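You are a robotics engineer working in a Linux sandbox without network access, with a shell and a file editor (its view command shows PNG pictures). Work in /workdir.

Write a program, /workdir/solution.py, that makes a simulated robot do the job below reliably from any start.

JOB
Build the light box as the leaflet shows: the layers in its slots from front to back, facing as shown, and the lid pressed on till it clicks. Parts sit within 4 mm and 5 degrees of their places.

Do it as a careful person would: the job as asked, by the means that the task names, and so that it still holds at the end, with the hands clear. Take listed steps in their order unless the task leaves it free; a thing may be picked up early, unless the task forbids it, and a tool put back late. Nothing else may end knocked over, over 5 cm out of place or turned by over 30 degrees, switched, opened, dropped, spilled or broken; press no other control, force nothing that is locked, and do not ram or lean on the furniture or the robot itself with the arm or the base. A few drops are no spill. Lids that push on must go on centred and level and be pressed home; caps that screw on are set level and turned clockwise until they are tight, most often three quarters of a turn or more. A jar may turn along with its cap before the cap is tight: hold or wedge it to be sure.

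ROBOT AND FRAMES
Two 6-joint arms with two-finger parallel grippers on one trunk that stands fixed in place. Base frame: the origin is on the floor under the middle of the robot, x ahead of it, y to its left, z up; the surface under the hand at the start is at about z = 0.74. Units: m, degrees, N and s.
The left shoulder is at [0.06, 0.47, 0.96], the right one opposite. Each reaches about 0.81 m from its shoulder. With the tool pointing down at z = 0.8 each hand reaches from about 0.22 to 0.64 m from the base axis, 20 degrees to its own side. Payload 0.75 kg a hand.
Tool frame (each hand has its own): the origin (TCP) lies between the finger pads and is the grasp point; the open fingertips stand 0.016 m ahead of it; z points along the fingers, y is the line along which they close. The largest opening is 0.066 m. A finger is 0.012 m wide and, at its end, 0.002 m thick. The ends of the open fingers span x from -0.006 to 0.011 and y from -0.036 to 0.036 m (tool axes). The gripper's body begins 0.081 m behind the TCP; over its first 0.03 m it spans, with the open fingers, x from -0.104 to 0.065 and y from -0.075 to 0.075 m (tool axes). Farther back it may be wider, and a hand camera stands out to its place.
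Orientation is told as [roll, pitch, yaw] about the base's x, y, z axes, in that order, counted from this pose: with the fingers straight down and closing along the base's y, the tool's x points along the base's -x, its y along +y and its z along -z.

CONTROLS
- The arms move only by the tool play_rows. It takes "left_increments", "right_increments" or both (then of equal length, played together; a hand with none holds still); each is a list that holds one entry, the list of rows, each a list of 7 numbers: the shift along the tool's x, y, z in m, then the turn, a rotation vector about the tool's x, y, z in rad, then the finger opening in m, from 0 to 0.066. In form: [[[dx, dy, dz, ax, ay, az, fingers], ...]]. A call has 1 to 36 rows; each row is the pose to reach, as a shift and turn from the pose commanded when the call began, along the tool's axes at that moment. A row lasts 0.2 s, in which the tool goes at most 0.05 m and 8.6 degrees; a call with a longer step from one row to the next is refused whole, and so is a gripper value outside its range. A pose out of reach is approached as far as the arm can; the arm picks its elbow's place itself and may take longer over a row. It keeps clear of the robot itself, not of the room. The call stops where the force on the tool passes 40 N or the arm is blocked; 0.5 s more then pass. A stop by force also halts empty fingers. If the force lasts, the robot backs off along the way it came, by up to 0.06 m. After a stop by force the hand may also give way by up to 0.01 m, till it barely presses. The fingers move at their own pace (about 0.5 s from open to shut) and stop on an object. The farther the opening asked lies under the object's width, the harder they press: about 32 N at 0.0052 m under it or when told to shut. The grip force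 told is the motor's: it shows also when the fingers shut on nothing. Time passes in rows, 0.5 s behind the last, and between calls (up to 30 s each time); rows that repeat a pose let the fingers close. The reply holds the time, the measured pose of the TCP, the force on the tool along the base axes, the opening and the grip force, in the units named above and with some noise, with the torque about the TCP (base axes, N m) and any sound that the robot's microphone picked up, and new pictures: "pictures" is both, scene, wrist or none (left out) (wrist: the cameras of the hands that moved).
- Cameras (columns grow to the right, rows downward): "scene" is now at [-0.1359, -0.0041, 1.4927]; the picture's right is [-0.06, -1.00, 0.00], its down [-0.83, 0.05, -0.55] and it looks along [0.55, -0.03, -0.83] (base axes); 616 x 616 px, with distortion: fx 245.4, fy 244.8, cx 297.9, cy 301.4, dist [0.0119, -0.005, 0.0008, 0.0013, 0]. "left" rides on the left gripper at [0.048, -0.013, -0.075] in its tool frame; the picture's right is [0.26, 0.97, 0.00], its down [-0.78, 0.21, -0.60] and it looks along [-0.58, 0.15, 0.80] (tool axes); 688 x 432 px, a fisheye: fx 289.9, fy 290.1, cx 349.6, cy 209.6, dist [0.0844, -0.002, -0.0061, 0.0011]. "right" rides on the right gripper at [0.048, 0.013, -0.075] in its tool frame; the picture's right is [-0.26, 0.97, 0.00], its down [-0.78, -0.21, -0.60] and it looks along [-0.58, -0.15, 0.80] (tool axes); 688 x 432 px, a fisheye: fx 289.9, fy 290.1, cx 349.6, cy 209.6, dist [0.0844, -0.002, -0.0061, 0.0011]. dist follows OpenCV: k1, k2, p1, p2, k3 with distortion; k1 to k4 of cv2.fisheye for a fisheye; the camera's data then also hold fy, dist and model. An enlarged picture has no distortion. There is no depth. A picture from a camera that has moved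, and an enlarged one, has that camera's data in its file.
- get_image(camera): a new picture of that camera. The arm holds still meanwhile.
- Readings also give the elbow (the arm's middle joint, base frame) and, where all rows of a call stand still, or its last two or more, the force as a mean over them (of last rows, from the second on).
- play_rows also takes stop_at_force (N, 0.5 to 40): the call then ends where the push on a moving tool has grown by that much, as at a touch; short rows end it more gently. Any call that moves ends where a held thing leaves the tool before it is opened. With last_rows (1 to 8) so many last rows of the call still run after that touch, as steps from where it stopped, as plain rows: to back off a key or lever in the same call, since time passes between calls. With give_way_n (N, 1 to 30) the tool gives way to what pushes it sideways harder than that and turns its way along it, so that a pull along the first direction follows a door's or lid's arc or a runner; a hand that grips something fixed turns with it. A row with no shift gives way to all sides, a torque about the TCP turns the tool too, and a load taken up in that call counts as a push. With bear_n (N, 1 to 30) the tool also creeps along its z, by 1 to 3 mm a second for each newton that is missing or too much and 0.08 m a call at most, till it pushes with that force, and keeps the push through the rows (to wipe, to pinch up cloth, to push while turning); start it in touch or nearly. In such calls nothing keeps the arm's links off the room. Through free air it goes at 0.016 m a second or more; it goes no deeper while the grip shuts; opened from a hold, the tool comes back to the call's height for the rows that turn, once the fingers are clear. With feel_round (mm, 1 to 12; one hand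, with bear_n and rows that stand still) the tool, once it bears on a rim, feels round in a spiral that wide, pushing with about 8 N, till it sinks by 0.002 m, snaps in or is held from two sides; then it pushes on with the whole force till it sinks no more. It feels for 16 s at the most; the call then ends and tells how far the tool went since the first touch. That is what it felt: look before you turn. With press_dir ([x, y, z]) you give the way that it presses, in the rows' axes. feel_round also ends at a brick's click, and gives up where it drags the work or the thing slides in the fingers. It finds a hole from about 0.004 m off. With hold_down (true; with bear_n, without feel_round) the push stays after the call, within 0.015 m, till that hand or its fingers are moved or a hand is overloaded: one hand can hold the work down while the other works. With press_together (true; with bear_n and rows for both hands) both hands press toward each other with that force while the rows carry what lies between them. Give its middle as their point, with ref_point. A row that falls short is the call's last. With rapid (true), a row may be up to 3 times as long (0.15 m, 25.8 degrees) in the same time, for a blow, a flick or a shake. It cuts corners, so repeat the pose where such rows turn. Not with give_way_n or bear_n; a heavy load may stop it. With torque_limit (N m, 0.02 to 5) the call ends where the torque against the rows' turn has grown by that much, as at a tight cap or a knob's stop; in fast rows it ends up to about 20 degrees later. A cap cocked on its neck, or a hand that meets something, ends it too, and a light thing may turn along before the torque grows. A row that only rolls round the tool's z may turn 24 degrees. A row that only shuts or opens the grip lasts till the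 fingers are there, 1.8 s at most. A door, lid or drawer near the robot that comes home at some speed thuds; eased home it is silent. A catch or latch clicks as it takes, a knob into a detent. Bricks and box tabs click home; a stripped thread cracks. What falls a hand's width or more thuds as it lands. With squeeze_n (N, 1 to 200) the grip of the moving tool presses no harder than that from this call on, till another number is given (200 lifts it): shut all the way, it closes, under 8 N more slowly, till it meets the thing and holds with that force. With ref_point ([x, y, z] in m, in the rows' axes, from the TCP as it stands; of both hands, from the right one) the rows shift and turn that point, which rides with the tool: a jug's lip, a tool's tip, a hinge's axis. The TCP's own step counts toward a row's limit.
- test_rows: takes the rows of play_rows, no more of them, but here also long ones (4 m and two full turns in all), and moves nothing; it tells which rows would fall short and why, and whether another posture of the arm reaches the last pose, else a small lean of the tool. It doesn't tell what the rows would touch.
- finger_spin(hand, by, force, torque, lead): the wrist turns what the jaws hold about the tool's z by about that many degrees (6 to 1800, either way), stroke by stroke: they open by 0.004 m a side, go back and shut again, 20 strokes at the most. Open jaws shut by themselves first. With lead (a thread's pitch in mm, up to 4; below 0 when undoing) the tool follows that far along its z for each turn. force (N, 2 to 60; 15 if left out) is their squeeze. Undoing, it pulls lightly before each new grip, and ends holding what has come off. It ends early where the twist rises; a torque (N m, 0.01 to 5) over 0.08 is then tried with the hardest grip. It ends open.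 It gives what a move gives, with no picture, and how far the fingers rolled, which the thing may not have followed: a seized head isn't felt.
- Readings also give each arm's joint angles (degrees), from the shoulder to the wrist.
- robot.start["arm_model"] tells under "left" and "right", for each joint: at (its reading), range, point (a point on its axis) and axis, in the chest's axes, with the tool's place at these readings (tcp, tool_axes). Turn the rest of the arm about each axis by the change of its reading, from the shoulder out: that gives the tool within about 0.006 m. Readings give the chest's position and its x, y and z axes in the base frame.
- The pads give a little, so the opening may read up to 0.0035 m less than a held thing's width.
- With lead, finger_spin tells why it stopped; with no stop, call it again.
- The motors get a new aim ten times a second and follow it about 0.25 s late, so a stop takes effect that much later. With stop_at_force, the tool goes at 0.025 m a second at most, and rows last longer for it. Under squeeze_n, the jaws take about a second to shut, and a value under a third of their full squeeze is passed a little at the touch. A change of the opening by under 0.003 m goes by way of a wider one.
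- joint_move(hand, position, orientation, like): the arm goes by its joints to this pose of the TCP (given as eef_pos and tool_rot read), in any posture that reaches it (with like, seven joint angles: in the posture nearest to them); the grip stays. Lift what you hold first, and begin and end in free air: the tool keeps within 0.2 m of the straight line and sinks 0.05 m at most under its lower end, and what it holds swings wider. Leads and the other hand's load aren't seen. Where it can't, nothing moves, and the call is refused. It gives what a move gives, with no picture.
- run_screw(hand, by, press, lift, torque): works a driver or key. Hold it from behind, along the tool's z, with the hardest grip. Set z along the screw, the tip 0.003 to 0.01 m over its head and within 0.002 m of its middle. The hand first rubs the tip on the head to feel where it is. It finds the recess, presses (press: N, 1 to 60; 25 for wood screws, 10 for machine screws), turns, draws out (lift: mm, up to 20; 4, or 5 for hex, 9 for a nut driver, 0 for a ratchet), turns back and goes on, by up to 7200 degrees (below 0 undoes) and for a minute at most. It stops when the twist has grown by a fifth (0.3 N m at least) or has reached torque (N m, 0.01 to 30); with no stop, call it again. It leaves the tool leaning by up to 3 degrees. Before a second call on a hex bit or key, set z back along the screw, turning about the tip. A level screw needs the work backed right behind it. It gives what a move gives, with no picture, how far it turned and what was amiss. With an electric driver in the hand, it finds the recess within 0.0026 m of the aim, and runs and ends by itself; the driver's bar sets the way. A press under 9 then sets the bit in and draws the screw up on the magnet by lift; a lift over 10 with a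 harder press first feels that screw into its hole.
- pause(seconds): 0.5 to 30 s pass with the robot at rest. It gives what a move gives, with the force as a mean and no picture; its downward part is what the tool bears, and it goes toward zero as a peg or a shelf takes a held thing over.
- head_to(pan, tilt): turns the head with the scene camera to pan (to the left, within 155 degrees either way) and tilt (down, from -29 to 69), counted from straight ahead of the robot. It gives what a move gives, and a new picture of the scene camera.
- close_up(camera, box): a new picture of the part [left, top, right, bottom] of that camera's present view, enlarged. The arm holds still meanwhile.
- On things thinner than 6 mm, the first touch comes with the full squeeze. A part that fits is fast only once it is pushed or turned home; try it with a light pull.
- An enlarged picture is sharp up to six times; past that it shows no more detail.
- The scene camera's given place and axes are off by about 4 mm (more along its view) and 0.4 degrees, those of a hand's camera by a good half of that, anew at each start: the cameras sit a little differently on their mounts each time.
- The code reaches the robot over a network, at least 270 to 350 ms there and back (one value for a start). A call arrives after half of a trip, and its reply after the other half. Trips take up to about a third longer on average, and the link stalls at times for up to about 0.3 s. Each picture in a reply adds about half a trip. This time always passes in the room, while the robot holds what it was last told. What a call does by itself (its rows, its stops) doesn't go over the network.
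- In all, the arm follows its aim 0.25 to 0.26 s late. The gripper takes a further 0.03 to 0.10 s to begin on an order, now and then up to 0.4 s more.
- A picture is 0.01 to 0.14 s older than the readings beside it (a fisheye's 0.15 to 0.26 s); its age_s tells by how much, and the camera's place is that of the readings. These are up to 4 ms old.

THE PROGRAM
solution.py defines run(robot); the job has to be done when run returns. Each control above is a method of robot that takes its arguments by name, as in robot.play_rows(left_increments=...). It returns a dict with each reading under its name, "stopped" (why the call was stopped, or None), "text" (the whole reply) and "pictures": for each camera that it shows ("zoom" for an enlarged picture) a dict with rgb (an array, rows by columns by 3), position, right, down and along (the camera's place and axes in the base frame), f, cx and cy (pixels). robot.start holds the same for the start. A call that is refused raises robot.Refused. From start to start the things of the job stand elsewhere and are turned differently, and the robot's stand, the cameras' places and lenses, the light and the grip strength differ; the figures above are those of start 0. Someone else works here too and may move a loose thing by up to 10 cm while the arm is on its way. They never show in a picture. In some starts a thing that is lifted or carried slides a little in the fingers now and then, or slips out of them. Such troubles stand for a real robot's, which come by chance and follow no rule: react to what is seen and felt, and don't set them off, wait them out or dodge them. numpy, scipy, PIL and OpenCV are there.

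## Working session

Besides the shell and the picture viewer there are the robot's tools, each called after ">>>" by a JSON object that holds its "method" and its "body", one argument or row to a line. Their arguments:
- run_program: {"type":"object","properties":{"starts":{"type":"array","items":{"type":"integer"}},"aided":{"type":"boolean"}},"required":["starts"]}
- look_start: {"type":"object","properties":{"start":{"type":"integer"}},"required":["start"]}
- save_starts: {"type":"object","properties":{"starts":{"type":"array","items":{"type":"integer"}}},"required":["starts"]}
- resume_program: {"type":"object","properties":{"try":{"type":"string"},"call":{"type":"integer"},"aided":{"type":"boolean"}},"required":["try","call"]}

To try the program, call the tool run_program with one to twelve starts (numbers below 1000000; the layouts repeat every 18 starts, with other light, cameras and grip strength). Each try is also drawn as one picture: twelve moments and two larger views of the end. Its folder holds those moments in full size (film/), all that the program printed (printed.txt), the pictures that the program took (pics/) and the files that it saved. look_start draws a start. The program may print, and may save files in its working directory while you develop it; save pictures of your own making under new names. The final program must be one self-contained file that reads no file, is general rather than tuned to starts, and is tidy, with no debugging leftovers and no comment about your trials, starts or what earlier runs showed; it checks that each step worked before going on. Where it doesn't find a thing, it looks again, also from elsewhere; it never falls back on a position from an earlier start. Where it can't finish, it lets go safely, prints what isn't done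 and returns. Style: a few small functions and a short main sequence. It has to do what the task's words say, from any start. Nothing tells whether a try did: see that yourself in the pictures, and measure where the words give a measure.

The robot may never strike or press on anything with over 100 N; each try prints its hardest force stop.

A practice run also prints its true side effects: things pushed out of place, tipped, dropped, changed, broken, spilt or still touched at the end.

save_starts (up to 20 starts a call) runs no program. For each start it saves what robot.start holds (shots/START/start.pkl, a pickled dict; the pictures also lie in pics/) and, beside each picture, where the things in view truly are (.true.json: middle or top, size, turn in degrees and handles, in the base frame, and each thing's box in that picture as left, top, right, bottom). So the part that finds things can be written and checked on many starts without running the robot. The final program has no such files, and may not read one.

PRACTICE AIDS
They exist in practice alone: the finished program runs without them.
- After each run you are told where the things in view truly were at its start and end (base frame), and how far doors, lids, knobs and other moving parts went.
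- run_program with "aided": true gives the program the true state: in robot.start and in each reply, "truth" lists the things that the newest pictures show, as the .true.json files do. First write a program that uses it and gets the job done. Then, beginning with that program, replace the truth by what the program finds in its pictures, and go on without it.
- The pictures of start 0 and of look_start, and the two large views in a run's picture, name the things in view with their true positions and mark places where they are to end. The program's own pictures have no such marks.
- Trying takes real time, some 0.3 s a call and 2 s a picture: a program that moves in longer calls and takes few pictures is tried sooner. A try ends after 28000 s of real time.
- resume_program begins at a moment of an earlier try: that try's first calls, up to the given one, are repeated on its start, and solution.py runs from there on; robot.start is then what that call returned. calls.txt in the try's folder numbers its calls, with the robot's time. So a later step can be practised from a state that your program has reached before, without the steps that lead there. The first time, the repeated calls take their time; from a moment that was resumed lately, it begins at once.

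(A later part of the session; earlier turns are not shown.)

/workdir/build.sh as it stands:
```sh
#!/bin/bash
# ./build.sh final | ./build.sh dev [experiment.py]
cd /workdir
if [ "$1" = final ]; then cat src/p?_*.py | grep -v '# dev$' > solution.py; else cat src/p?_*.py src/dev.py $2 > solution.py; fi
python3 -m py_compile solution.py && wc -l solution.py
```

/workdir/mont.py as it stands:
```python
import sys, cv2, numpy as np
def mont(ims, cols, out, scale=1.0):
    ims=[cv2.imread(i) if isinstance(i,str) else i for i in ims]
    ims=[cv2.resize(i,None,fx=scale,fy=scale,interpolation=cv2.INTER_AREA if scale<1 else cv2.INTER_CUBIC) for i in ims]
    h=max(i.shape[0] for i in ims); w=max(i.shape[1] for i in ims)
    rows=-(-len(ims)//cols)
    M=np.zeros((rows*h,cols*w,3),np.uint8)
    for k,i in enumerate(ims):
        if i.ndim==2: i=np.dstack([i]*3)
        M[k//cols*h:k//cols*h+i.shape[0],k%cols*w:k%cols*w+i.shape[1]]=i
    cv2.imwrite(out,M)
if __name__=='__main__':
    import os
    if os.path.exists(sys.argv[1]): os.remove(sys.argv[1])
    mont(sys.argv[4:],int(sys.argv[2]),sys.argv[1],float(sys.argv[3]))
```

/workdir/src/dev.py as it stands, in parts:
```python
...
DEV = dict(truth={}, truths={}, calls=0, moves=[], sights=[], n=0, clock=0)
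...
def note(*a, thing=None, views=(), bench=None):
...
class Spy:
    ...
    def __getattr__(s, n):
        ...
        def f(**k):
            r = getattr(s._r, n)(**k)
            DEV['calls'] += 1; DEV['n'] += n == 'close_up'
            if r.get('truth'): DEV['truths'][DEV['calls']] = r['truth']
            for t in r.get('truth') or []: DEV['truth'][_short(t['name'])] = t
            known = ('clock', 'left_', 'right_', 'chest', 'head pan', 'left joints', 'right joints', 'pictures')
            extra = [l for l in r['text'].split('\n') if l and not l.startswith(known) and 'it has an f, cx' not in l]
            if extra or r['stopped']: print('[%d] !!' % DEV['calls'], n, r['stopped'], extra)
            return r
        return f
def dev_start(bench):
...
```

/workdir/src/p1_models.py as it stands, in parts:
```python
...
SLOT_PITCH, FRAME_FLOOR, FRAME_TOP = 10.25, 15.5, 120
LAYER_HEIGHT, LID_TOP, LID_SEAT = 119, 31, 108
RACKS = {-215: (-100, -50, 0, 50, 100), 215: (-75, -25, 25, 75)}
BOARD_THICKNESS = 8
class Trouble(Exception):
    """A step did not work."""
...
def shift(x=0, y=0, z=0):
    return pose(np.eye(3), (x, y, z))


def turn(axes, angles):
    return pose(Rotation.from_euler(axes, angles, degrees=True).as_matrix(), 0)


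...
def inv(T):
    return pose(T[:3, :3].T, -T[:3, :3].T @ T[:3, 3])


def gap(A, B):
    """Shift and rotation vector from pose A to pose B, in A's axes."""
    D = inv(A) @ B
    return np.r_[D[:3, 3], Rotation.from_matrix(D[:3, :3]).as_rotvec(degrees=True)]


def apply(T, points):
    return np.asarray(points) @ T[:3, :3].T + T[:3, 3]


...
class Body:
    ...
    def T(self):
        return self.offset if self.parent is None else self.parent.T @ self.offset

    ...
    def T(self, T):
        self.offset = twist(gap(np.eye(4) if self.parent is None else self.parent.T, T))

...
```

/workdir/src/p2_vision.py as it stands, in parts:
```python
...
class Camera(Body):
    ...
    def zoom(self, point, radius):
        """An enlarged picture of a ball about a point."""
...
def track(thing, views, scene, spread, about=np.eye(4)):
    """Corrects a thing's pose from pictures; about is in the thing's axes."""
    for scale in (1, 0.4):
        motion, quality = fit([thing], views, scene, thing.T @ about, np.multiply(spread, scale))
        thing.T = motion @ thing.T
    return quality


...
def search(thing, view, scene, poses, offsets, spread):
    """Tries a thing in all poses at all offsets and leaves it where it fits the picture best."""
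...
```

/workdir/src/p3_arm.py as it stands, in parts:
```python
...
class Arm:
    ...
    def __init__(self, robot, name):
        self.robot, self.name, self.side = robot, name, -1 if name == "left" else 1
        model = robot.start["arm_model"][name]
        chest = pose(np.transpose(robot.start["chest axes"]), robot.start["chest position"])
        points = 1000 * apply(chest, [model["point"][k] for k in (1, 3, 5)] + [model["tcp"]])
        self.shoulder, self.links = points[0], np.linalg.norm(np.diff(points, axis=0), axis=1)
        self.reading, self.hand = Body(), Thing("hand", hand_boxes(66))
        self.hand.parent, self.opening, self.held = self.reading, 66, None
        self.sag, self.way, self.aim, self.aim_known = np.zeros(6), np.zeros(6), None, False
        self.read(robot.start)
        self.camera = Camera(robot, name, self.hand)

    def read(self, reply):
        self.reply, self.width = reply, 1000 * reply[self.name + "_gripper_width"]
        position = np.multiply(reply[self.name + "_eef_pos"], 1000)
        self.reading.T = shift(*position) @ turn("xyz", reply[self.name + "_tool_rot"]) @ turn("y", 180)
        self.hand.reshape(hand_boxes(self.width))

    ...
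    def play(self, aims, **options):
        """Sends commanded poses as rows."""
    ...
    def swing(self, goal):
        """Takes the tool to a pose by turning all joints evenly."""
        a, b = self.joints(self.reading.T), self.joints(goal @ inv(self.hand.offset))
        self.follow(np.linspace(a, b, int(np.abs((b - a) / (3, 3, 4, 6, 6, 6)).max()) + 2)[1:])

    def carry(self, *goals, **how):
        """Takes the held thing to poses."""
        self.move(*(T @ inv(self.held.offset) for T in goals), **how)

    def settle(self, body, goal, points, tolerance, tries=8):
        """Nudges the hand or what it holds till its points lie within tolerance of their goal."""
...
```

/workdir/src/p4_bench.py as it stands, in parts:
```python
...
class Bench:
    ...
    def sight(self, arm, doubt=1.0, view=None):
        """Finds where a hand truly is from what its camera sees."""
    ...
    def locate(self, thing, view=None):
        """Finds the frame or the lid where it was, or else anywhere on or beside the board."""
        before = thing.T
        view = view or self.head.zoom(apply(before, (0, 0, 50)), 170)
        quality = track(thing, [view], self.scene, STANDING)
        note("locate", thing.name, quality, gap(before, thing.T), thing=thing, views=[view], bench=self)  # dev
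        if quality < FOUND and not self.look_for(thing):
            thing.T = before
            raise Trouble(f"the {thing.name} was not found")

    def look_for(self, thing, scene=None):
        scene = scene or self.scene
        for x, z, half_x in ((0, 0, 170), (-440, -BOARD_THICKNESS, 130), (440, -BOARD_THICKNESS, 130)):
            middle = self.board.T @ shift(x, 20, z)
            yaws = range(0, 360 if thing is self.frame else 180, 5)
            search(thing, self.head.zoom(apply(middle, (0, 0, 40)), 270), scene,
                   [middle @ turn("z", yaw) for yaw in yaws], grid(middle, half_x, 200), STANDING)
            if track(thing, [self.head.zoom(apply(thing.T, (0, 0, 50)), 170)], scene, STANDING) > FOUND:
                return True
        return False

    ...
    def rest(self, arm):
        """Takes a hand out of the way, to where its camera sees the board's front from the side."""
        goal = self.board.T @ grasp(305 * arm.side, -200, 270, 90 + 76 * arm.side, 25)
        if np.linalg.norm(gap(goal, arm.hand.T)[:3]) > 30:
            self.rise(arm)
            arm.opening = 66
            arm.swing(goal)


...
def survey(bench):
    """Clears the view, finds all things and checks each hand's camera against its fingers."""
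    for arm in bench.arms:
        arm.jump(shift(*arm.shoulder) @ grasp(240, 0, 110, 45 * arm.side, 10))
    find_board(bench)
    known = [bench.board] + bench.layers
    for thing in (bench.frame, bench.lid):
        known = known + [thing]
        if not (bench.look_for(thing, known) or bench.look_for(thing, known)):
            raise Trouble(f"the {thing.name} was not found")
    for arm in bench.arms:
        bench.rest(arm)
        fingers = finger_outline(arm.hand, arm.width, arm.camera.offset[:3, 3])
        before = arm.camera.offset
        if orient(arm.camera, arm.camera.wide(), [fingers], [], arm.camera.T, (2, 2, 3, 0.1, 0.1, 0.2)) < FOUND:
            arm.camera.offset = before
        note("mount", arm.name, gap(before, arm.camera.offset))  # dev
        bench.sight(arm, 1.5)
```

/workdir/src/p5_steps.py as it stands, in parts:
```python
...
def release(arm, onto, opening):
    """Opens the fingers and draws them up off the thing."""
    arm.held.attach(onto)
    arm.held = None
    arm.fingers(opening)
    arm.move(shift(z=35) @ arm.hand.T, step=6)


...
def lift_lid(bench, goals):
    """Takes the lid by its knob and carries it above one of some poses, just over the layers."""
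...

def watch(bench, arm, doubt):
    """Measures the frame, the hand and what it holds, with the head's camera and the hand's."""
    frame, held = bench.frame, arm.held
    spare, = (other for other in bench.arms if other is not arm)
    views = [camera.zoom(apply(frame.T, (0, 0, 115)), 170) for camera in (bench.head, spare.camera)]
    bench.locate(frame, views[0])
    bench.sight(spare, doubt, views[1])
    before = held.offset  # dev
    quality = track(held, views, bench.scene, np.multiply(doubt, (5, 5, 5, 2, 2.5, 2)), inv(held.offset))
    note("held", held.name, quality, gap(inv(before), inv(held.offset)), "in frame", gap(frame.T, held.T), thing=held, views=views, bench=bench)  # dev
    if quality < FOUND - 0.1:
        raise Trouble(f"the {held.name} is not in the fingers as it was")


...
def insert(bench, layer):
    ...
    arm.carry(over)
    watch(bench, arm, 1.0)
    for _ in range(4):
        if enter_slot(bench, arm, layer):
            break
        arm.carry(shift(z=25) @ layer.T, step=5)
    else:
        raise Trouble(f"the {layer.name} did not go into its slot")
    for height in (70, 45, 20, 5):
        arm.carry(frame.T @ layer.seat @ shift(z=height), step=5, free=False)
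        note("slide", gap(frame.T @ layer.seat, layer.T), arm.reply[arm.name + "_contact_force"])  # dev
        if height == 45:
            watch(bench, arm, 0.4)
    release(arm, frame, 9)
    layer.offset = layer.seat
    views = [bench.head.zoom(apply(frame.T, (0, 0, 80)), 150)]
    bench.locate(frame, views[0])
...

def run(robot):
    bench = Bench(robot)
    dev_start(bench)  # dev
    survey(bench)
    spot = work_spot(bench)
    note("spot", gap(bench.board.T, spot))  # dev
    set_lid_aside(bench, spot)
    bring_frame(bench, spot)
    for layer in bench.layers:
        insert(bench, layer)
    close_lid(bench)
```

```bash
cd /workdir; grep -v '^\s*$' runs/010_start6/printed.txt | grep -v 'locate frame' | cut -c1-260; ls runs/010_start6/ov | tail -4;  python3 mont.py /tmp/m.jpg 2 0.8 runs/010_start6/under1.png $(ls runs/010_start6/ov/*held1.jpg | sed -n 3p) runs/010_start6/ov/*end*
```

```text
[380] snapshot close_lid
[384] locate lid 0.76 [ 0.1  0.  -0.1  0.  -0.1 -0.1] | est-true [-0.3 -3.   1.4] yaw 0.9 1.0 tilt 0
[384] lid grasp left 0.15 [ -1.5  -2.6  50.  155.9  90.   -0. ]
[386] locate lid 0.77 [ 0.1  0.1 -0.1  0.  -0.  -0. ] | est-true [-0.2 -2.9  1.3] yaw 0.9 1.0 tilt 0
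[387] sight left [0.64] [-5.3  2.6 -2.6 -1.5 -3.2 -4.5] change [-4.4  1.5  2.9 -2.5 -0.4  0.8]
[389] locate lid 0.74 [ 0.   0.  -0.1  0.   0.  -0. ] | est-true [-0.2 -2.9  1.1] yaw 0.9 1.0 tilt 0
[390] sight left [0.74] [-2.5  0.2 -0.  -0.7 -3.  -5.7] change [ 3.1 -2.2  2.4  0.7  0.2 -1.2]
[392] settle 1 [0.4 0.1 0.6]
[393] took lid 25.0 [-0.   0.1  1.  -0.  -0.1  0.2] | est-true [-0.2 -2.9  1.1] yaw 0.9 1.0 tilt 0
[398] sight right [0.57] [ 7.9  0.5  2.5  1.1  0.6 -2.1] change [ 3.7 -5.2  2.9 -0.  -0.4  0.2]
[398] held lid 0.58 [ 1.3 -1.9  3.2  2.1 -1.  -2.6] in frame [  1.   -4.2 152.1  -0.5  -2.1  -2.6] | est-true [-2.1 -3.8 -0.1] yaw -90.2 -90.0 tilt 2
[407] sight right [0.59] [ 6.4 -0.7  0.7  1.2  0.9 -2.2] change [-1.5 -1.3 -1.8  0.1  0.3 -0.1]
[407] held lid 0.63 [ 0.7  0.7 -1.3 -0.   0.3 -0.2] in frame [ -0.2  -1.2 141.6  -0.5   0.3  -0.1] | est-true [-2.2 -3.6 -0.1] yaw -87.7 -88.0 tilt 1
[410] settle 3 [0.5 0.2 1.2]
[412] settle 2 [0.6 0.6 0.3]
[414] sight right [0.57] [ 5.8  4.7  0.8  1.6  0.6 -1.9] change [-0.7  5.3 -0.   0.4 -0.3  0.3]
[414] held lid 0.74 [ 0.  -0.5  0.2  0.4  0.9 -0.1] in frame [  0.2   1.4 126.   -1.    0.2   0.1] | est-true [-2.9 -3.5 -0.4] yaw -87.6 -87.0 tilt 0
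[417] settle 3 [0.4 0.5 0.6]
[419] sight right [0.6] [ 4.4  0.1 -0.2  1.4  0.7 -2.3] change [-1.3 -4.6 -0.9 -0.2  0.  -0.4]
[419] held lid 0.64 [ 0.   0.7  0.2 -0.2 -0.8  0.3] in frame [ -0.2  -2.4 122.3   1.1  -0.3   0.2] | est-true [-2.5 -4.   0.3] yaw -87.4 -87.0 tilt 1
[424] settle 5 [0.7 0.7 0.4]
[425] down 10 [-1.   0.3  9.9  0.3 -0.1 -0.1] [1.2, -1.6, 0.5]
[426] down 6 [ 0.7  0.4  9.   0.2 -0.4 -0.1] [-2.8, 4.9, -1.4]
[427] down 2 [-0.6 -0.8  4.3  0.  -0.3 -0.1] [-4.4, 7.1, 0.9]
[429] sight right [0.62] [ 3.1  0.3 -2.2  1.3  0.7 -2.2] change [-1.3  0.1 -2.1 -0.1  0.   0.1]
[429] held lid 0.58 [ 0.2 -0.3  0.6 -0.3 -0.1  0.2] in frame [ -0.9  -0.8 112.6   0.3  -0.    0.2] | est-true [-2.7 -3.7  1. ] yaw -87.4 -87.0 tilt 0
[430] press 6 [ 0.3 -0.3  4.3  0.4 -0.2  0.3] [-0.9, 1.0, 7.5] 25.0
[432] sight right [0.63] [ 2.6  0.5 -3.2  1.3  0.7 -2.2] change [-0.5  0.2 -1.  -0.   0.   0. ]
[432] held lid 0.56 [ 0.3 -0.1  0.6 -0.1  0.2 -0.1] in frame [ -0.   -0.7 112.7   0.3  -0.1   0.2] | est-true [-2.5 -3.7  1.3] yaw -87.4 -87.0 tilt 0
[433] press 14 [ 0.8 -0.3  4.2  0.4 -0.3  0.2] [-0.1, 1.9, 14.7] 25.0
[435] sight right [0.63] [ 2.3  0.7 -3.7  1.3  0.7 -2.2] change [-0.3  0.2 -0.5  0.   0.   0. ]
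[435] held lid 0.56 [-0.1 -0.   0.2 -0.3  0.6 -0. ] in frame [  0.3  -0.6 112.3   0.1   0.3   0.2] | est-true [-3.2 -3.4  1. ] yaw -87.4 -87.0 tilt 1
[436] !! play_rows None ['heard: snap']
[436] press 25 [ 0.8  0.3  2.5  0.4 -0.2  0.4] [-4.6, 5.1, 26.4] 25.0
[438] sight right [0.63] [ 2.   0.9 -4.   1.3  0.8 -2.2] change [-0.3  0.2 -0.3 -0.   0.   0. ]
[438] held lid 0.55 [ 0.4  0.5  0.3 -0.8 -0.   0.4] in frame [ -1.   -0.  110.7   0.8   0.5   0.9] | est-true [-2.4 -2.8  0.6] yaw -86.7 -87.0 tilt 0
[445] end 0.54 [ -0.2  -1.2 111.1  -0.   -0.1   0. ] | est-true [-3.4 -3.6  1.1] yaw -87.5 -87.0 tilt 0
real 102 s, cpu 4 s
0438_sight0.jpg
0445_end0.jpg
0445_end1.jpg
0445_locate0.jpg
```

View /tmp/m.jpg

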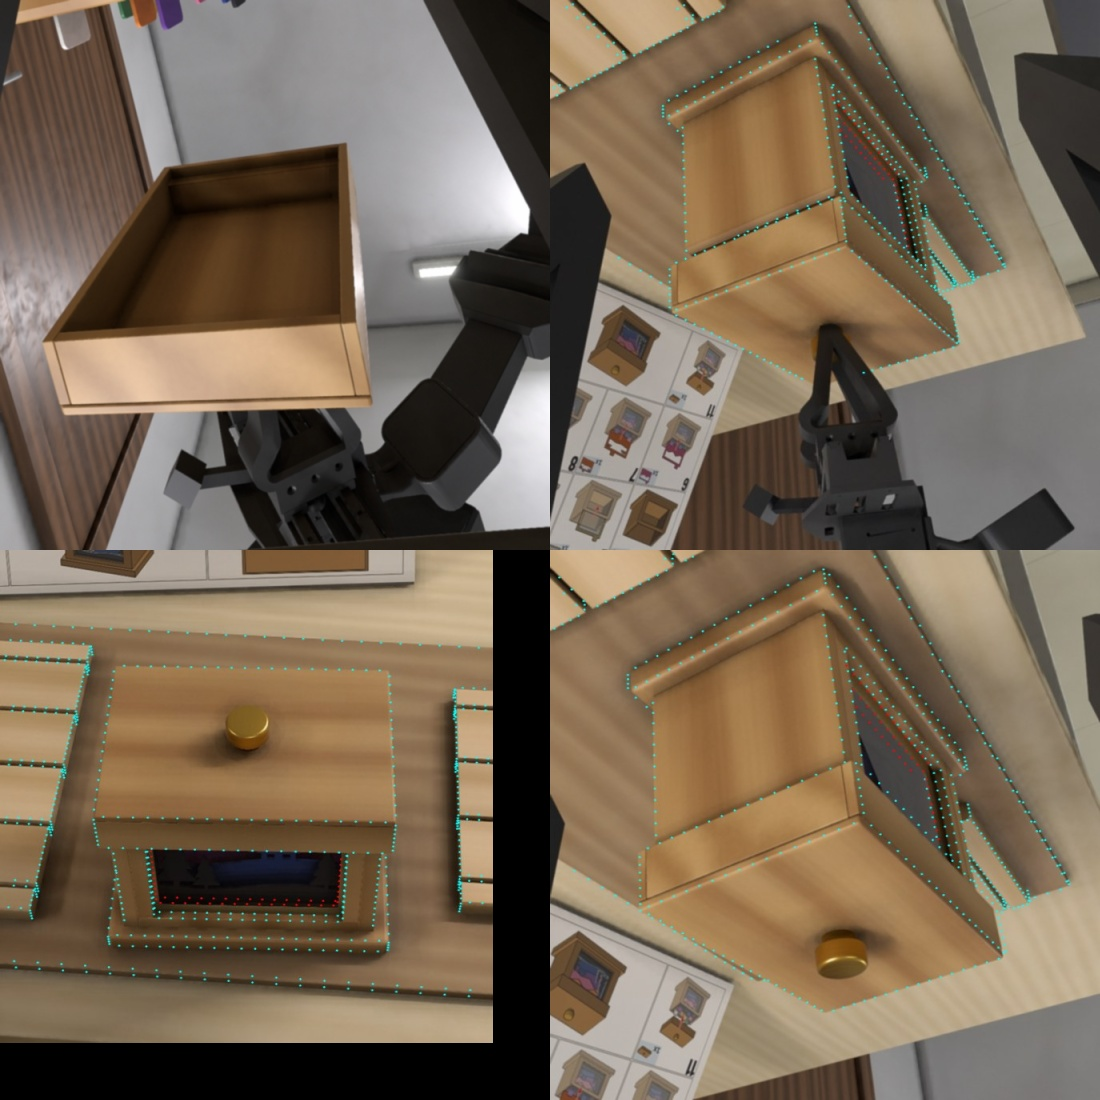

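```bash
cd /workdir && cat > ed.py <<'E'
def sub(path, a, b):
    path='/workdir/src/'+path
    s=open(path).read()
    assert s.count(a)==1, (path,a,s.count(a))
    open(path,'w').write(s.replace(a,b))
def between(path, a, b, new):
    path='/workdir/src/'+path
    s=open(path).read()
    i=s.index(a); j=s.index(b,i) if b else len(s)
    open(path,'w').write(s[:i]+new+s[j:])
E
python3 - <<'E'
from ed import *
sub('p1_models.py','119, 31, 108','119, 31, 113')
sub('p4_bench.py','''        before = thing.T
        view = view or''','''        x, y, z, _, _, yaw = gap(self.board.T, thing.T)
        floor = 0 if z > -BOARD_THICKNESS / 2 else -BOARD_THICKNESS
        thing.T = before = self.board.T @ shift(x, y, floor) @ turn("z", yaw)
        view = view or''')
sub('p4_bench.py','''            arm.swing(goal)
''','''            arm.hand.offset = arm.offset_at_rest
            arm.swing(goal)
''')
sub('p4_bench.py','''        bench.sight(arm, 1.5)
''','''        bench.sight(arm, 1.5)
        arm.offset_at_rest = arm.hand.offset
''')
sub('p4_bench.py','range(0, 360 if thing is self.frame else 180, 5)','range(-90, 270 if thing is self.frame else 90, 5)')
sub('p3_arm.py','''        self.read(robot.start)
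''','''        self.offset_at_rest = np.eye(4)
        self.read(robot.start)
''')
between('p5_steps.py','    for height in (70, 45, 20, 5):','def run(','''    for height in (70, 45, 20, 4):
        arm.carry(frame.T @ layer.seat @ shift(z=height), step=5, free=False)
        note("slide", gap(frame.T @ layer.seat, layer.T), arm.reply[arm.name + "_contact_force"])  # dev
    release(arm, frame, 9)
    layer.offset = layer.seat
    views = two_views(bench, arm, 0.3)
    quality = track(layer, views, bench.scene, (1, 2, 2, 0.3, 0.5, 0.5))
    note("seated", layer.name, quality, gap(layer.seat, layer.offset), thing=layer, views=views, bench=bench)  # dev


def close_lid(bench):
    """Sets the lid over the frame's rim and presses it down till it clicks."""
    lid, frame = bench.lid, bench.frame
    corners = np.array(list(itertools.product((-80, 80), (-52, 52), [0])))
    for arm in bench.arms:
        bench.rest(arm)
    bench.locate(lid)
    arm, _ = lift_lid(bench, [frame.T @ shift(z=LID_SEAT)])
    watch(bench, arm, 1.0)
    arm.settle(lid, frame.T @ shift(z=FRAME_TOP + 19), corners, (1.5, 1.5, 3))
    for _ in range(6):
        arm.settle(lid, frame.T @ shift(z=FRAME_TOP + 5), corners, (1, 1, 2))
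        watch(bench, arm, 0.3)
        arm.settle(lid, frame.T @ shift(z=FRAME_TOP + 2), corners, (0.7, 0.7, 1.5))
        for height in (FRAME_TOP - 2, LID_SEAT, LID_SEAT - 2):
            arm.carry(frame.T @ shift(z=height), step=2, free=False)
        watch(bench, arm, 0.4)
        if apply(inv(frame.T) @ lid.T, corners)[:, 2].max() < FRAME_TOP - 2:
            break
    else:
        raise Trouble("the lid did not go over the frame's rim")
    for force in (22, 27, 30):
        arm.play([arm.aim] * 8, bear_n=force, press_dir=(-arm.hand.T[2, :3]).tolist())
        if "snap" in arm.reply["text"] or "click" in arm.reply["text"]:
            break
    release(arm, frame, 50)
    bench.rest(arm)


''')
sub('p5_steps.py','''def watch(bench, arm, doubt):
    """Measures the frame, the hand and what it holds, with the head's camera and the hand's."""
    frame, held = bench.frame, arm.held
    spare, = (other for other in bench.arms if other is not arm)
    views = [camera.zoom(apply(frame.T, (0, 0, 115)), 170) for camera in (bench.head, spare.camera)]
    bench.locate(frame, views[0])
    bench.sight(spare, doubt, views[1])
''','''def two_views(bench, arm, doubt):
    """Pictures of the frame from the head and from the hand that is not at work."""
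    spare, = (other for other in bench.arms if other is not arm)
    views = [camera.zoom(apply(bench.frame.T, (0, 0, 120)), 175) for camera in (bench.head, spare.camera)]
    bench.locate(bench.frame, views[0])
    bench.sight(spare, doubt, views[1])
    return views


def watch(bench, arm, doubt):
    """Measures how the held thing hangs over the frame."""
    frame, held = bench.frame, arm.held
    views = two_views(bench, arm, doubt)
''')
sub('dev.py','''            return r
''','''            b = DEV.get('bench')
            for a in b.arms if b else ():
                w = r.get(a.name + '_gripper_width')
                if a.held and w is not None and abs(w * 1000 - a.width) > 0.6: print('[%d] !! width' % DEV['calls'], a.held.name, a.width, w * 1000)
            return r
''')
E
./build.sh dev
```

```text
1001 solution.py
```

>>> {"method": "run_program", "body": {
  "starts": [40,41,44,46,49,50],
  "aided": true
}}

```text
start 40: the program crashed; ended at 110 s after 64 calls; force stops 0; side effects: none; picture: runs/011_start40/film.png
truly, at the start (base frame, m): oak light box frame middle [0.537, -0.035, 0.808], turned 96.0 degrees; clear front pane middle [0.431, 0.175, 0.807], turned -90.0 degrees; black card layer middle [0.506, -0.255, 0.807], turned -90.0 degrees; blue card layer middle [0.532, 0.175, 0.807], turned -90.0 degrees; purple card layer middle [0.407, -0.255, 0.807], turned -90.0 degrees; pink card layer middle [0.332, 0.175, 0.807], turned -90.0 degrees; orange card layer middle [0.482, 0.175, 0.807], turned -90.0 degrees; yellow card layer middle [0.456, -0.255, 0.807], turned -90.0 degrees; white diffuser sheet middle [0.356, -0.255, 0.807], turned -90.0 degrees; green lamp panel middle [0.38, 0.175, 0.808], turned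 -90.0 degrees; oak light box lid middle [0.352, -0.052, 0.773], turned 125.0 degrees; card layer board middle [0.43, -0.04, 0.751], turned -90.0 degrees; light box leaflet middle [0.73, -0.151, 0.873], turned -91.0 degrees
truly, at the end (base frame, m): oak light box frame middle [0.369, -0.023, 0.808], turned -40.0 degrees; clear front pane middle [0.432, 0.175, 0.807], turned -90.0 degrees; black card layer middle [0.506, -0.255, 0.807], turned -90.0 degrees; blue card layer middle [0.532, 0.175, 0.807], turned -90.0 degrees; purple card layer middle [0.407, -0.255, 0.807], turned -90.0 degrees; pink card layer middle [0.332, 0.175, 0.807], turned -90.0 degrees; orange card layer middle [0.482, 0.175, 0.807], turned -90.0 degrees; yellow card layer middle [0.456, -0.255, 0.807], turned -90.0 degrees; white diffuser sheet middle [0.356, -0.255, 0.807], turned -90.0 degrees; green lamp panel middle [0.38, 0.175, 0.808], turned -90.0 degrees; oak light box lid middle [0.397, -0.477, 0.765], turned -178.0 degrees; card layer board middle [0.43, -0.04, 0.751], turned -90.0 degrees; light box leaflet middle [0.73, -0.151, 0.873], turned -91.0 degrees
     
                                                                                                                                                                                                        
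                                                                                                                                                                                                        
                                                                                                                                                                                                        
                                                                                                                                                                                                        
                                                                                                                                                                                                        
                                                                                                                                                                                                        
                                                                                                                                                                                                        

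Traceback (most recent call last):
  File "solution.py", line 997, in run
    try: (globals().get('experiment') or _run)(Spy(robot))
         ~~~~~~~~~~~~~~~~~~~~~~~~~~~~~~~~~~~~~^^^^^^^^^^^^
  File "solution.py", line 908, in run
    bring_frame(bench, spot)
    ~~~~~~~~~~~^^^^^^^^^^^^^
  File "solution.py", line 794, in bring_frame
    shift_frame(bench, spot)
    ~~~~~~~~~~~^^^^^^^^^^^^^
  File "solution.py", line 991, in g
    snapshot(name); return f(*a, **k)
                           ~^^^^^^^^^
  File "solution.py", line 782, in shift_frame
    take(bench, arm, bench.frame, grip, 36, (1, 20), lambda: bench.locate(bench.frame))
    ~~~~^^^^^^^^^^^^^^^^^^^^^^^^^^^^^^^^^^^^^^^^^^^^^^^^^^^^^^^^^^^^^^^^^^^^^^^^^^^^^^^
  File "solution.py", line 653, in take
    raise Trouble(f"the {thing.name} has been moved")
<run_path>.Trouble: the frame has been moved

start 41: the program ran to its end; ended at 610 s after 387 calls; force stops 0; side effects: none; picture: runs/011_start41/film.png
truly, at the start (base frame, m): oak light box frame middle [0.593, 0.062, 0.808], turned -92.0 degrees; clear front pane middle [0.485, 0.275, 0.807], turned -90.0 degrees; black card layer middle [0.561, -0.155, 0.807], turned -90.0 degrees; blue card layer middle [0.586, 0.275, 0.807], turned -90.0 degrees; purple card layer middle [0.462, -0.155, 0.807], turned -90.0 degrees; pink card layer middle [0.386, 0.274, 0.807], turned -90.0 degrees; orange card layer middle [0.536, 0.275, 0.807], turned -90.0 degrees; yellow card layer middle [0.511, -0.155, 0.807], turned -90.0 degrees; white diffuser sheet middle [0.411, -0.155, 0.807], turned -90.0 degrees; green lamp panel middle [0.434, 0.275, 0.808], turned -90.0 degrees; oak light box lid middle [0.406, 0.054, 0.773], turned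 -152.0 degrees; card layer board middle [0.484, 0.06, 0.751], turned -90.0 degrees
truly, at the end (base frame, m): oak light box frame middle [0.412, 0.019, 0.808], turned -90.0 degrees; clear front pane middle [0.37, 0.019, 0.823], turned -90.0 degrees; black card layer middle [0.381, 0.019, 0.823], turned -90.0 degrees; blue card layer middle [0.391, 0.019, 0.823], turned -90.0 degrees; purple card layer middle [0.401, 0.019, 0.823], turned -90.0 degrees; pink card layer middle [0.411, 0.02, 0.823], turned -90.0 degrees; orange card layer middle [0.422, 0.019, 0.823], turned -90.0 degrees; yellow card layer middle [0.433, 0.02, 0.823], turned -90.0 degrees; white diffuser sheet middle [0.443, 0.02, 0.823], turned -90.0 degrees; green lamp panel middle [0.451, 0.02, 0.823], turned -90.0 degrees; oak light box lid middle [0.412, 0.019, 0.886], turned -90.0 degrees

start 44: the program ran to its end; ended at 576 s after 389 calls; force stops 0; side effects: none; picture: runs/011_start44/film.png
truly, at the start (base frame, m): oak light box frame middle [0.542, 0.16, 0.808], turned -90.0 degrees; clear front pane middle [0.482, 0.375, 0.807], turned -90.0 degrees; black card layer middle [0.556, -0.055, 0.807], turned -90.0 degrees; blue card layer middle [0.582, 0.375, 0.807], turned -90.0 degrees; purple card layer middle [0.457, -0.055, 0.807], turned -90.0 degrees; pink card layer middle [0.382, 0.375, 0.807], turned -90.0 degrees; orange card layer middle [0.532, 0.375, 0.807], turned -90.0 degrees; yellow card layer middle [0.506, -0.055, 0.807], turned -90.0 degrees; white diffuser sheet middle [0.406, -0.055, 0.807], turned -90.0 degrees; green lamp panel middle [0.43, 0.375, 0.808], turned -90.0 degrees; oak light box lid middle [0.393, 0.16, 0.773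], turned -90.0 degrees; card layer board middle [0.48, 0.16, 0.751], turned -90.0 degrees
truly, at the end (base frame, m): oak light box frame middle [0.402, 0.162, 0.808], turned -88.0 degrees; clear front pane middle [0.36, 0.162, 0.823], turned -88.0 degrees; black card layer middle [0.372, 0.161, 0.823], turned -88.0 degrees; blue card layer middle [0.381, 0.161, 0.823], turned -88.0 degrees; purple card layer middle [0.392, 0.161, 0.823], turned -88.0 degrees; pink card layer middle [0.402, 0.162, 0.823], turned -88.0 degrees; orange card layer middle [0.413, 0.162, 0.823], turned -88.0 degrees; yellow card layer middle [0.422, 0.163, 0.823], turned -88.0 degrees; white diffuser sheet middle [0.433, 0.163, 0.823], turned -88.0 degrees; green lamp panel middle [0.442, 0.164, 0.823], turned -88.0 degrees; oak light box lid middle [0.402, 0.162, 0.886], turned -88.0 degrees

start 46: the program crashed; ended at 552 s after 353 calls; force stops 0; side effects: none; picture: runs/011_start46/film.png
truly, at the start (base frame, m): oak light box frame middle [0.52, 0.001, 0.808], turned -10.0 degrees; clear front pane middle [0.431, 0.275, 0.807], turned -90.0 degrees; black card layer middle [0.506, -0.155, 0.807], turned -90.0 degrees; blue card layer middle [0.532, 0.275, 0.807], turned -90.0 degrees; purple card layer middle [0.407, -0.155, 0.807], turned -90.0 degrees; pink card layer middle [0.332, 0.275, 0.807], turned -90.0 degrees; orange card layer middle [0.482, 0.275, 0.807], turned -90.0 degrees; yellow card layer middle [0.456, -0.155, 0.807], turned -90.0 degrees; white diffuser sheet middle [0.356, -0.155, 0.807], turned -90.0 degrees; green lamp panel middle [0.38, 0.275, 0.808], turned -90.0 degrees; oak light box lid middle [0.343, 0.06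, 0.773], turned -90.0 degrees; card layer board middle [0.43, 0.06, 0.751], turned -90.0 degrees
truly, at the end (base frame, m): oak light box frame middle [0.369, 0.06, 0.808], turned -91.0 degrees; clear front pane middle [0.328, 0.061, 0.823], turned -91.0 degrees; black card layer middle [0.338, 0.061, 0.823], turned -91.0 degrees; blue card layer middle [0.349, 0.061, 0.823], turned -91.0 degrees; purple card layer middle [0.359, 0.06, 0.823], turned -91.0 degrees; pink card layer middle [0.37, 0.06, 0.823], turned -91.0 degrees; orange card layer middle [0.379, 0.059, 0.823], turned -91.0 degrees; yellow card layer middle [0.39, 0.06, 0.823], turned -91.0 degrees; white diffuser sheet middle [0.401, 0.059, 0.823], turned -91.0 degrees; green lamp panel middle [0.41, 0.06, 0.823], turned -91.0 degrees; oak light box lid middle [0.476, 0.437, 0.765], turned 6.0 degrees; card layer board middle [0.43, 0.06, 0.751], turned -90.0 degrees
                                                                                                                                                                                                     
                                                                                                                                                                                                        
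                                                                                                                                                                                                        
                                                                                                                                                                                                        
                                                                                                                                                                                                        
                                                                                                                                                                                                        
                                                                                                                                                                                                        

Traceback (most recent call last):
  File "solution.py", line 997, in run
    try: (globals().get('experiment') or _run)(Spy(robot))
         ~~~~~~~~~~~~~~~~~~~~~~~~~~~~~~~~~~~~~^^^^^^^^^^^^
  File "solution.py", line 911, in run
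    close_lid(bench)
    ~~~~~~~~~^^^^^^^
  File "solution.py", line 991, in g
    snapshot(name); return f(*a, **k)
                           ~^^^^^^^^^
  File "solution.py", line 879, in close_lid
    arm, _ = lift_lid(bench, [frame.T @ shift(z=LID_SEAT)])
             ~~~~~~~~^^^^^^^^^^^^^^^^^^^^^^^^^^^^^^^^^^^^^^
  File "solution.py", line 731, in lift_lid
    take(bench, arm, lid, grip, 50, (18, 30), lambda: bench.locate(lid))
    ~~~~^^^^^^^^^^^^^^^^^^^^^^^^^^^^^^^^^^^^^^^^^^^^^^^^^^^^^^^^^^^^^^^^
  File "solution.py", line 653, in take
    raise Trouble(f"the {thing.name} has been moved")
<run_path>.Trouble: the lid has been moved

start 49: the program ran to its end; ended at 562 s after 380 calls; force stops 0; side effects: none; picture: runs/011_start49/film.png
truly, at the start (base frame, m): oak light box frame middle [0.527, 0.049, 0.808], turned 131.0 degrees; clear front pane middle [0.431, 0.275, 0.807], turned -90.0 degrees; black card layer middle [0.506, -0.155, 0.807], turned -90.0 degrees; blue card layer middle [0.532, 0.275, 0.807], turned -90.0 degrees; purple card layer middle [0.407, -0.155, 0.807], turned -90.0 degrees; pink card layer middle [0.332, 0.275, 0.807], turned -90.0 degrees; orange card layer middle [0.482, 0.275, 0.807], turned -90.0 degrees; yellow card layer middle [0.456, -0.155, 0.807], turned -90.0 degrees; white diffuser sheet middle [0.357, -0.155, 0.807], turned -90.0 degrees; green lamp panel middle [0.38, 0.275, 0.808], turned -90.0 degrees; oak light box lid middle [0.343, 0.06, 0.773], turned -90.0 degrees; card layer board middle [0.43, 0.06, 0.751], turned -90.0 degrees
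truly, at the end (base frame, m): oak light box frame middle [0.358, 0.033, 0.808], turned -90.0 degrees; clear front pane middle [0.316, 0.034, 0.823], turned -90.0 degrees; black card layer middle [0.327, 0.034, 0.823], turned -90.0 degrees; blue card layer middle [0.337, 0.033, 0.823], turned -89.0 degrees; purple card layer middle [0.347, 0.034, 0.823], turned -90.0 degrees; pink card layer middle [0.357, 0.034, 0.823], turned -90.0 degrees; orange card layer middle [0.368, 0.032, 0.823], turned -89.0 degrees; yellow card layer middle [0.379, 0.034, 0.823], turned -90.0 degrees; white diffuser sheet middle [0.389, 0.034, 0.823], turned -90.0 degrees; green lamp panel middle [0.398, 0.033, 0.823], turned -90.0 degrees; oak light box lid middle [0.358, 0.033, 0.886], turned -89.0 degrees

start 50: the program ran to its end; ended at 568 s after 384 calls; force stops 0; side effects: none; picture: runs/011_start50/film.png
truly, at the start (base frame, m): oak light box frame middle [0.576, 0.21, 0.808], turned -179.0 degrees; clear front pane middle [0.482, 0.377, 0.807], turned -91.0 degrees; black card layer middle [0.55, -0.055, 0.807], turned -91.0 degrees; blue card layer middle [0.583, 0.375, 0.807], turned -91.0 degrees; purple card layer middle [0.451, -0.053, 0.807], turned -91.0 degrees; pink card layer middle [0.383, 0.378, 0.807], turned -91.0 degrees; orange card layer middle [0.533, 0.376, 0.807], turned -91.0 degrees; yellow card layer middle [0.5, -0.054, 0.807], turned -91.0 degrees; white diffuser sheet middle [0.4, -0.052, 0.807], turned -91.0 degrees; green lamp panel middle [0.431, 0.377, 0.808], turned -91.0 degrees; oak light box lid middle [0.39, 0.163, 0.773], turned -91.0 degrees; short card divider middle [0.595, -0.828, 0.768], turned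 -90.0 degrees; divider stand middle [0.62, -0.828, 0.75], turned -90.0 degrees; long card divider middle [0.645, -0.828, 0.768], turned -90.0 degrees; card layer board middle [0.477, 0.162, 0.751], turned -91.0 degrees
truly, at the end (base frame, m): oak light box frame middle [0.394, 0.162, 0.808], turned -92.0 degrees; clear front pane middle [0.352, 0.164, 0.823], turned -92.0 degrees; black card layer middle [0.363, 0.164, 0.823], turned -92.0 degrees; blue card layer middle [0.373, 0.162, 0.823], turned -92.0 degrees; purple card layer middle [0.384, 0.163, 0.823], turned -92.0 degrees; pink card layer middle [0.394, 0.162, 0.823], turned -92.0 degrees; orange card layer middle [0.404, 0.162, 0.823], turned -92.0 degrees; yellow card layer middle [0.414, 0.161, 0.823], turned -92.0 degrees; white diffuser sheet middle [0.425, 0.162, 0.823], turned -92.0 degrees; green lamp panel middle [0.434, 0.161, 0.823], turned -92.0 degrees; oak light box lid middle [0.394, 0.162, 0.886], turned -92.0 degrees
```

```bash
cd /workdir; for s in 40 41 44 46 49 50; do echo "== $s"; grep -E '!!|^real|frame plan' runs/011_start$s/printed.txt | cut -c1-200; grep -c entered runs/011_start$s/printed.txt; done; grep -v '^\s*$' runs/011_start40/printed.txt | sed -n '20,40p' | cut -c1-200;  grep -v '^\s*$' runs/011_start46/printed.txt | grep -A8 'snapshot close_lid'| cut -c1-200
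```

```text
== 40
[40] frame plan right 7.09 [  0.8  50.  115.5   0.  165.    0. ] 20
[59] frame plan right 0.0 [  72.     3.   115.  -127.3  127.3    0. ] 8
real 101 s, cpu 12 s
0
== 41
[38] frame plan left 0.6 [ -72.    -1.4  115.4 -110.4  110.4   29.6] 10
[382] !! play_rows None ['heard: snap']
real 557 s, cpu 30 s
9
== 44
[38] frame plan left 0.06 [-72.   -3.  115.  127.3 127.3  -0. ] 8
[384] !! play_rows None ['heard: snap']
real 535 s, cpu 30 s
9
== 46
[38] frame plan left 0.68 [-72.    1.4 115.4 110.4 110.4 -29.6] 16
[49] !! width frame 15.9 16.7
real 490 s, cpu 29 s
9
== 49
[38] frame plan left 0.83 [  72.     0.8  115.5 -119.3  119.3   15.7] 22
[375] !! play_rows None ['heard: snap']
real 494 s, cpu 30 s
9
== 50
[38] frame plan left 0.0 [  72.     3.   115.  -127.3  127.3    0. ] 17
[379] !! play_rows None ['heard: snap']
real 521 s, cpu 29 s
9
[39] locate lid 0.65 [  5.  -12.5   0.3   0.3  -0.2   1.8] | est-true [ 2.2 -3.8  0.9] yaw 1.5 -178.0 tilt 0
[40] locate frame 0.64 [-0.   0.2  0.2 -0.5 -0.   0. ] | est-true [ 4.7 -3.8  0.8] yaw 95.9 96.0 tilt 0
[40] snapshot shift_frame
[40] frame plan right 7.09 [  0.8  50.  115.5   0.  165.    0. ] 20
[42] locate frame 0.64 [ 0.  -0.   0.2 -0.5 -0.   0. ] | est-true [ 4.7 -3.8  0.8] yaw 96.0 96.0 tilt 0
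[43] sight right [0.33, 0.51] [0.1 0.2 9.6 5.8 1.7 3.9] change [-1.7 -4.4  4.1  9.2  6.   1.3]
[45] locate frame 0.65 [ 0.1  0.3  0.3 -0.5 -0.1  0.1] | est-true [ 4.5 -3.8  1. ] yaw 96.1 96.0 tilt 0
[46] sight right [0.58] [-0.6 -1.3  7.6  5.   3.5  3.9] change [-0.7 -1.6 -1.8 -0.7  1.8 -0.1]
[49] settle 2 [0.  0.6 0.2]
[50] took frame 3.5 [ 0.5 -0.1  0.3  0.3  0.2 -0.1] | est-true [ 3.5 -3.8  1. ] yaw 96.1 97.0 tilt 0
[59] locate frame 0.44 [-2.  -2.1 -0.6  0.1  0.1  4.3] | est-true [-10.6 -19.7  -0. ] yaw -39.8 -40.0 tilt 0
[59] snapshot shift_frame
[59] frame plan right 0.0 [  72.     3.   115.  -127.3  127.3    0. ] 8
[61] locate frame 0.49 [-0.5  9.9 -0.4 -0.1  0.2 -0.1] | est-true [ -4.3 -11.7   0.3] yaw -39.9 -40.0 tilt 0
[62] sight right [0.54] [-4.1  1.5  3.1  5.2 -1.4  2.9] change [-3.   2.6 -5.   0.1 -4.9 -0.8]
[64] locate frame 0.63 [ 0.7 11.5 -0.6  0.4 -0.  -0.1] | est-true [ 3.1 -3.6  0. ] yaw -40.1 -40.0 tilt 0
real 101 s, cpu 12 s
Traceback (most recent call last):
[343] snapshot close_lid
[346] locate lid 0.81 [-0.2 -0.2  0.1 -0.  -0.4 -0. ] | est-true [ 5.9 -7.8 -4.5] yaw 0.9 1.0 tilt 0
[346] lid grasp left 0.37 [ -0.   -3.   50.  127.3 127.3  -0. ]
[348] locate lid 0.81 [-0.   0.   0.1 -0.  -0.4  0. ] | est-true [ 5.9 -7.8 -4.5] yaw 0.9 1.0 tilt 0
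[349] sight left [0.63] [-8.7  2.9  4.9 -1.9 -2.3 -3. ] change [-0.8  3.3 -2.8 -0.9  0.6 -0.4]
[351] locate lid 0.06 [-0.   3.9  0.1 -0.  -0.   0.9] | est-true [-79.   32.2  -4.6] yaw 1.8 6.0 tilt 0
[352] search lid [0.0, 0.57, 0.0, 0.57, 0.18, 0.57, 0.6, 0.42, 0.66] | est-true [ -59.8 -400.7    3.4] yaw -1.2 6.0 tilt 0
real 490 s, cpu 29 s
Traceback (most recent call last):
```

```bash
cd /workdir; head -5 runs/011_start46/printed.txt | cut -c1-200; cat > stats.py <<'E'
import re,sys,glob,numpy as np,collections
np.set_printoptions(precision=2,suppress=True,linewidth=200)
def vec(s): return np.array([float(x) for x in s.replace(',',' ').split()])
for d in sorted(sum((glob.glob('runs/%s*'%a) for a in sys.argv[1:]),[])):
    Q=collections.defaultdict(list); rel=collections.defaultdict(list); fe=None; ent=[]; st=[]
    for l in open(d+'/printed.txt'):
        m=re.match(r'\[\d+\] (locate|held|seated) (\w+)[a-z ]* ([\d.]+) ',l)
        e=re.search(r'est-true \[(.*?)\]',l)
        if m:
            k=m[2] if m[2] in('frame','lid','clear') else 'card'
            Q[m[1][:3]+' '+k].append(float(m[3]))
            if e and k=='frame': fe=vec(e[1])
            elif e and m[1]!='locate': rel[m[1][:3]+' '+k].append(vec(e[1])-fe)
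        m=re.match(r'\[\d+\] sight \w+ \[(.*?)\]',l)
        if m: Q['sight'].append(vec(m[1]).max())
        m=re.match(r'\[\d+\] entered \[(.*?)\]',l)
        if m: ent.append(np.abs(vec(m[1])[[1,4]]).max())
    print(d[5:],' '.join('%s %.2f/%.2f'%(k,min(v),np.median(v)) for k,v in Q.items()),'ent',max(ent or [0]))
    if rel: print('     ',' '.join('%s %s'%(k,np.abs(v).max(0).round(1)) for k,v in rel.items()))
E
python3 stats.py 011; grep -h -E 'search board|\] layers' runs/011*/printed.txt | cut -c1-170
```

```text
[4] search board [0.0, 0.62, 0.44, 0.62, 0.62, 0.39, 0.4, 0.51, 0.37] | est-true [ 7.3 -7.3 -5.6] yaw -89.9 -90.0 tilt 0
[7] layers [0.7 1.  1.  1.  0.9 0.9 0.9 0.8 0.9]
[8] search frame [0.0, 0.75, 0.71, 0.72, 0.74, 0.54, 0.52, 0.56, 0.74] | est-true [ 6.7 -7.4 -4.3] yaw -10.0 -10.0 tilt 0
[10] search lid [0.0, 0.92, 0.84, 0.88, 0.92, 0.91, 0.72, 0.26, 0.4] | est-true [ 6.1 -7.5 -4.8] yaw -90.0 -90.0 tilt 0
[13] mount left [ 1.8  0.4  0.6  0.  -0.  -0. ]
011_start40 sight 0.51/0.62 loc lid 0.00/0.70 loc frame 0.44/0.64 ent 0
011_start41 sight 0.51/0.61 loc lid 0.76/0.79 loc frame 0.50/0.60 hel clear 0.51/0.51 sea clear 0.69/0.69 hel card 0.69/0.86 sea card 0.66/0.81 hel lid 0.60/0.61 ent 2.2
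      hel clear [1.9 1.  0.3] sea clear [7.4 1.5 2.9] hel card [2.1 0.9 1.2] sea card [0.8 0.8 1. ] hel lid [0.5 0.7 1.6]
011_start44 sight 0.54/0.60 loc lid 0.75/0.76 loc frame 0.53/0.57 hel clear 0.51/0.52 sea clear 0.67/0.67 hel card 0.70/0.87 sea card 0.69/0.83 hel lid 0.67/0.68 ent 1.8
      hel clear [2.4 0.5 0.4] sea clear [6.3 0.2 2.5] hel card [1.3 0.9 1.3] sea card [1.7 1.2 0.9] hel lid [0.5 0.6 1.1]
011_start46 sight 0.52/0.59 loc lid 0.06/0.81 loc frame 0.58/0.61 hel clear 0.46/0.48 sea clear 0.63/0.63 hel card 0.68/0.89 sea card 0.68/0.81 ent 1.4
      hel clear [2.6 0.7 1.2] sea clear [5.8 1.3 2. ] hel card [1.8 1.  1.5] sea card [0.9 0.6 0.8]
011_start49 sight 0.54/0.61 loc lid 0.71/0.74 loc frame 0.50/0.60 hel clear 0.49/0.52 sea clear 0.53/0.53 hel card 0.79/0.87 sea card 0.65/0.83 hel lid 0.71/0.72 ent 2.1
      hel clear [1.2 0.5 1. ] sea clear [5.8 0.5 1.7] hel card [1.8 1.  1.1] sea card [0.9 1.  0.8] hel lid [0.2 0.5 1.2]
011_start50 sight 0.55/0.61 loc lid 0.79/0.81 loc frame 0.46/0.54 hel clear 0.50/0.50 sea clear 0.65/0.65 hel card 0.66/0.85 sea card 0.64/0.82 hel lid 0.54/0.59 ent 0.9
      hel clear [1.7 0.6 0.7] sea clear [5.8 0.1 1.9] hel card [1.  0.9 2.7] sea card [0.9 0.8 0.9] hel lid [1.  0.7 1.5]
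[4] search board [0.0, 0.62, 0.48, 0.62, 0.45, 0.37, 0.37, 0.62, 0.38] | est-true [ 4.3 -3.1  0.8] yaw -90.0 -90.0 tilt 0
[7] layers [0.7 1.  1.  0.9 0.9 0.9 0.9 0.8 0.9]
[4] search board [0.0, 0.59, 0.58, 0.39, 0.59, 0.32, 0.57, 0.35, 0.34] | est-true [-4.6  1.4 12.4] yaw -89.6 -90.0 tilt 0
[7] layers [0.7 0.9 0.9 0.9 0.8 0.9 0.9 0.8 0.9]
[4] search board [0.0, 0.61, 0.6, 0.6, 0.47, 0.45, 0.4, 0.37, 0.36] | est-true [0.6 0.5 6.8] yaw -89.8 -90.0 tilt 0
[7] layers [0.7 0.9 0.9 0.9 0.8 0.9 0.8 0.9 0.9]
[4] search board [0.0, 0.62, 0.44, 0.62, 0.62, 0.39, 0.4, 0.51, 0.37] | est-true [ 7.3 -7.3 -5.6] yaw -89.9 -90.0 tilt 0
[7] layers [0.7 1.  1.  1.  0.9 0.9 0.9 0.8 0.9]
[4] search board [0.0, 0.6, 0.6, 0.6, 0.53, 0.59, 0.36, 0.37, 0.35] | est-true [1.9 5.3 8.8] yaw -89.9 -90.0 tilt 0
[7] layers [0.7 0.9 0.9 0.9 0.9 0.9 0.9 0.8 0.9]
[4] search board [0.0, 0.61, 0.61, 0.61, 0.61, 0.4, 0.39, 0.47, 0.36]
[7] layers [0.7 1.  1.  0.9 0.8 0.9 0.8 0.9 0.9]
```

```bash
cd /workdir && d=runs/011_start44; grep -E 'seated clear|held clear' $d/printed.txt | cut -c1-200; n=$(ls $d/ov/*seated0.jpg | head -1); h=$(ls $d/ov/*held1.jpg | sed -n 2p); python3 - "$n" "$h" <<'E'
import cv2,sys,numpy as np
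n,h=sys.argv[1:]
a=cv2.imread(n)[200:540,130:490]; b=cv2.imread(n.replace('seated0','seated1'))[90:470,150:552]; c=cv2.imread(h)[200:640,110:576]; e=cv2.imread(h.replace('held1','held0'))[120:460,130:490]
r=lambda x:cv2.resize(x,(580,548),interpolation=cv2.INTER_CUBIC)
cv2.imwrite('/tmp/m.jpg',np.vstack([np.hstack([r(a),r(b)]),np.hstack([r(e),r(c)])]),[1,90])
E
```

```text
[69] held clear pane 0.51 [ 1.3  3.7 -1.  -0.7 -0.4 -1. ] in frame [ -0.2 -47.8 149.7   0.3   0.4  -1.4] | est-true [-3.3 -0.5  7.1] yaw -90.6 -90.0 tilt 1
[72] held clear pane 0.52 [ 0.  -0.3 -0.   0.1 -0.2  0.2] in frame [ -1.4 -41.8 126.7  -0.4  -0.1   0.1] | est-true [-3.  -1.2  7.3] yaw -89.1 -89.0 tilt 2
[78] held clear pane 0.56 [-0.3 -0.2 -0.   0.9  0.1 -0.1] in frame [  1.1 -40.4 107.2   1.    0.1   0.1] | est-true [-2.6 -0.5  6.7] yaw -89.1 -89.0 tilt 1
[86] seated clear pane 0.67 [-1.2 -7.4  2.6 -0.1  0.1 -0. ] | est-true [-7.2 -0.1  9.5] yaw -88.4 -89.0 tilt 0
```

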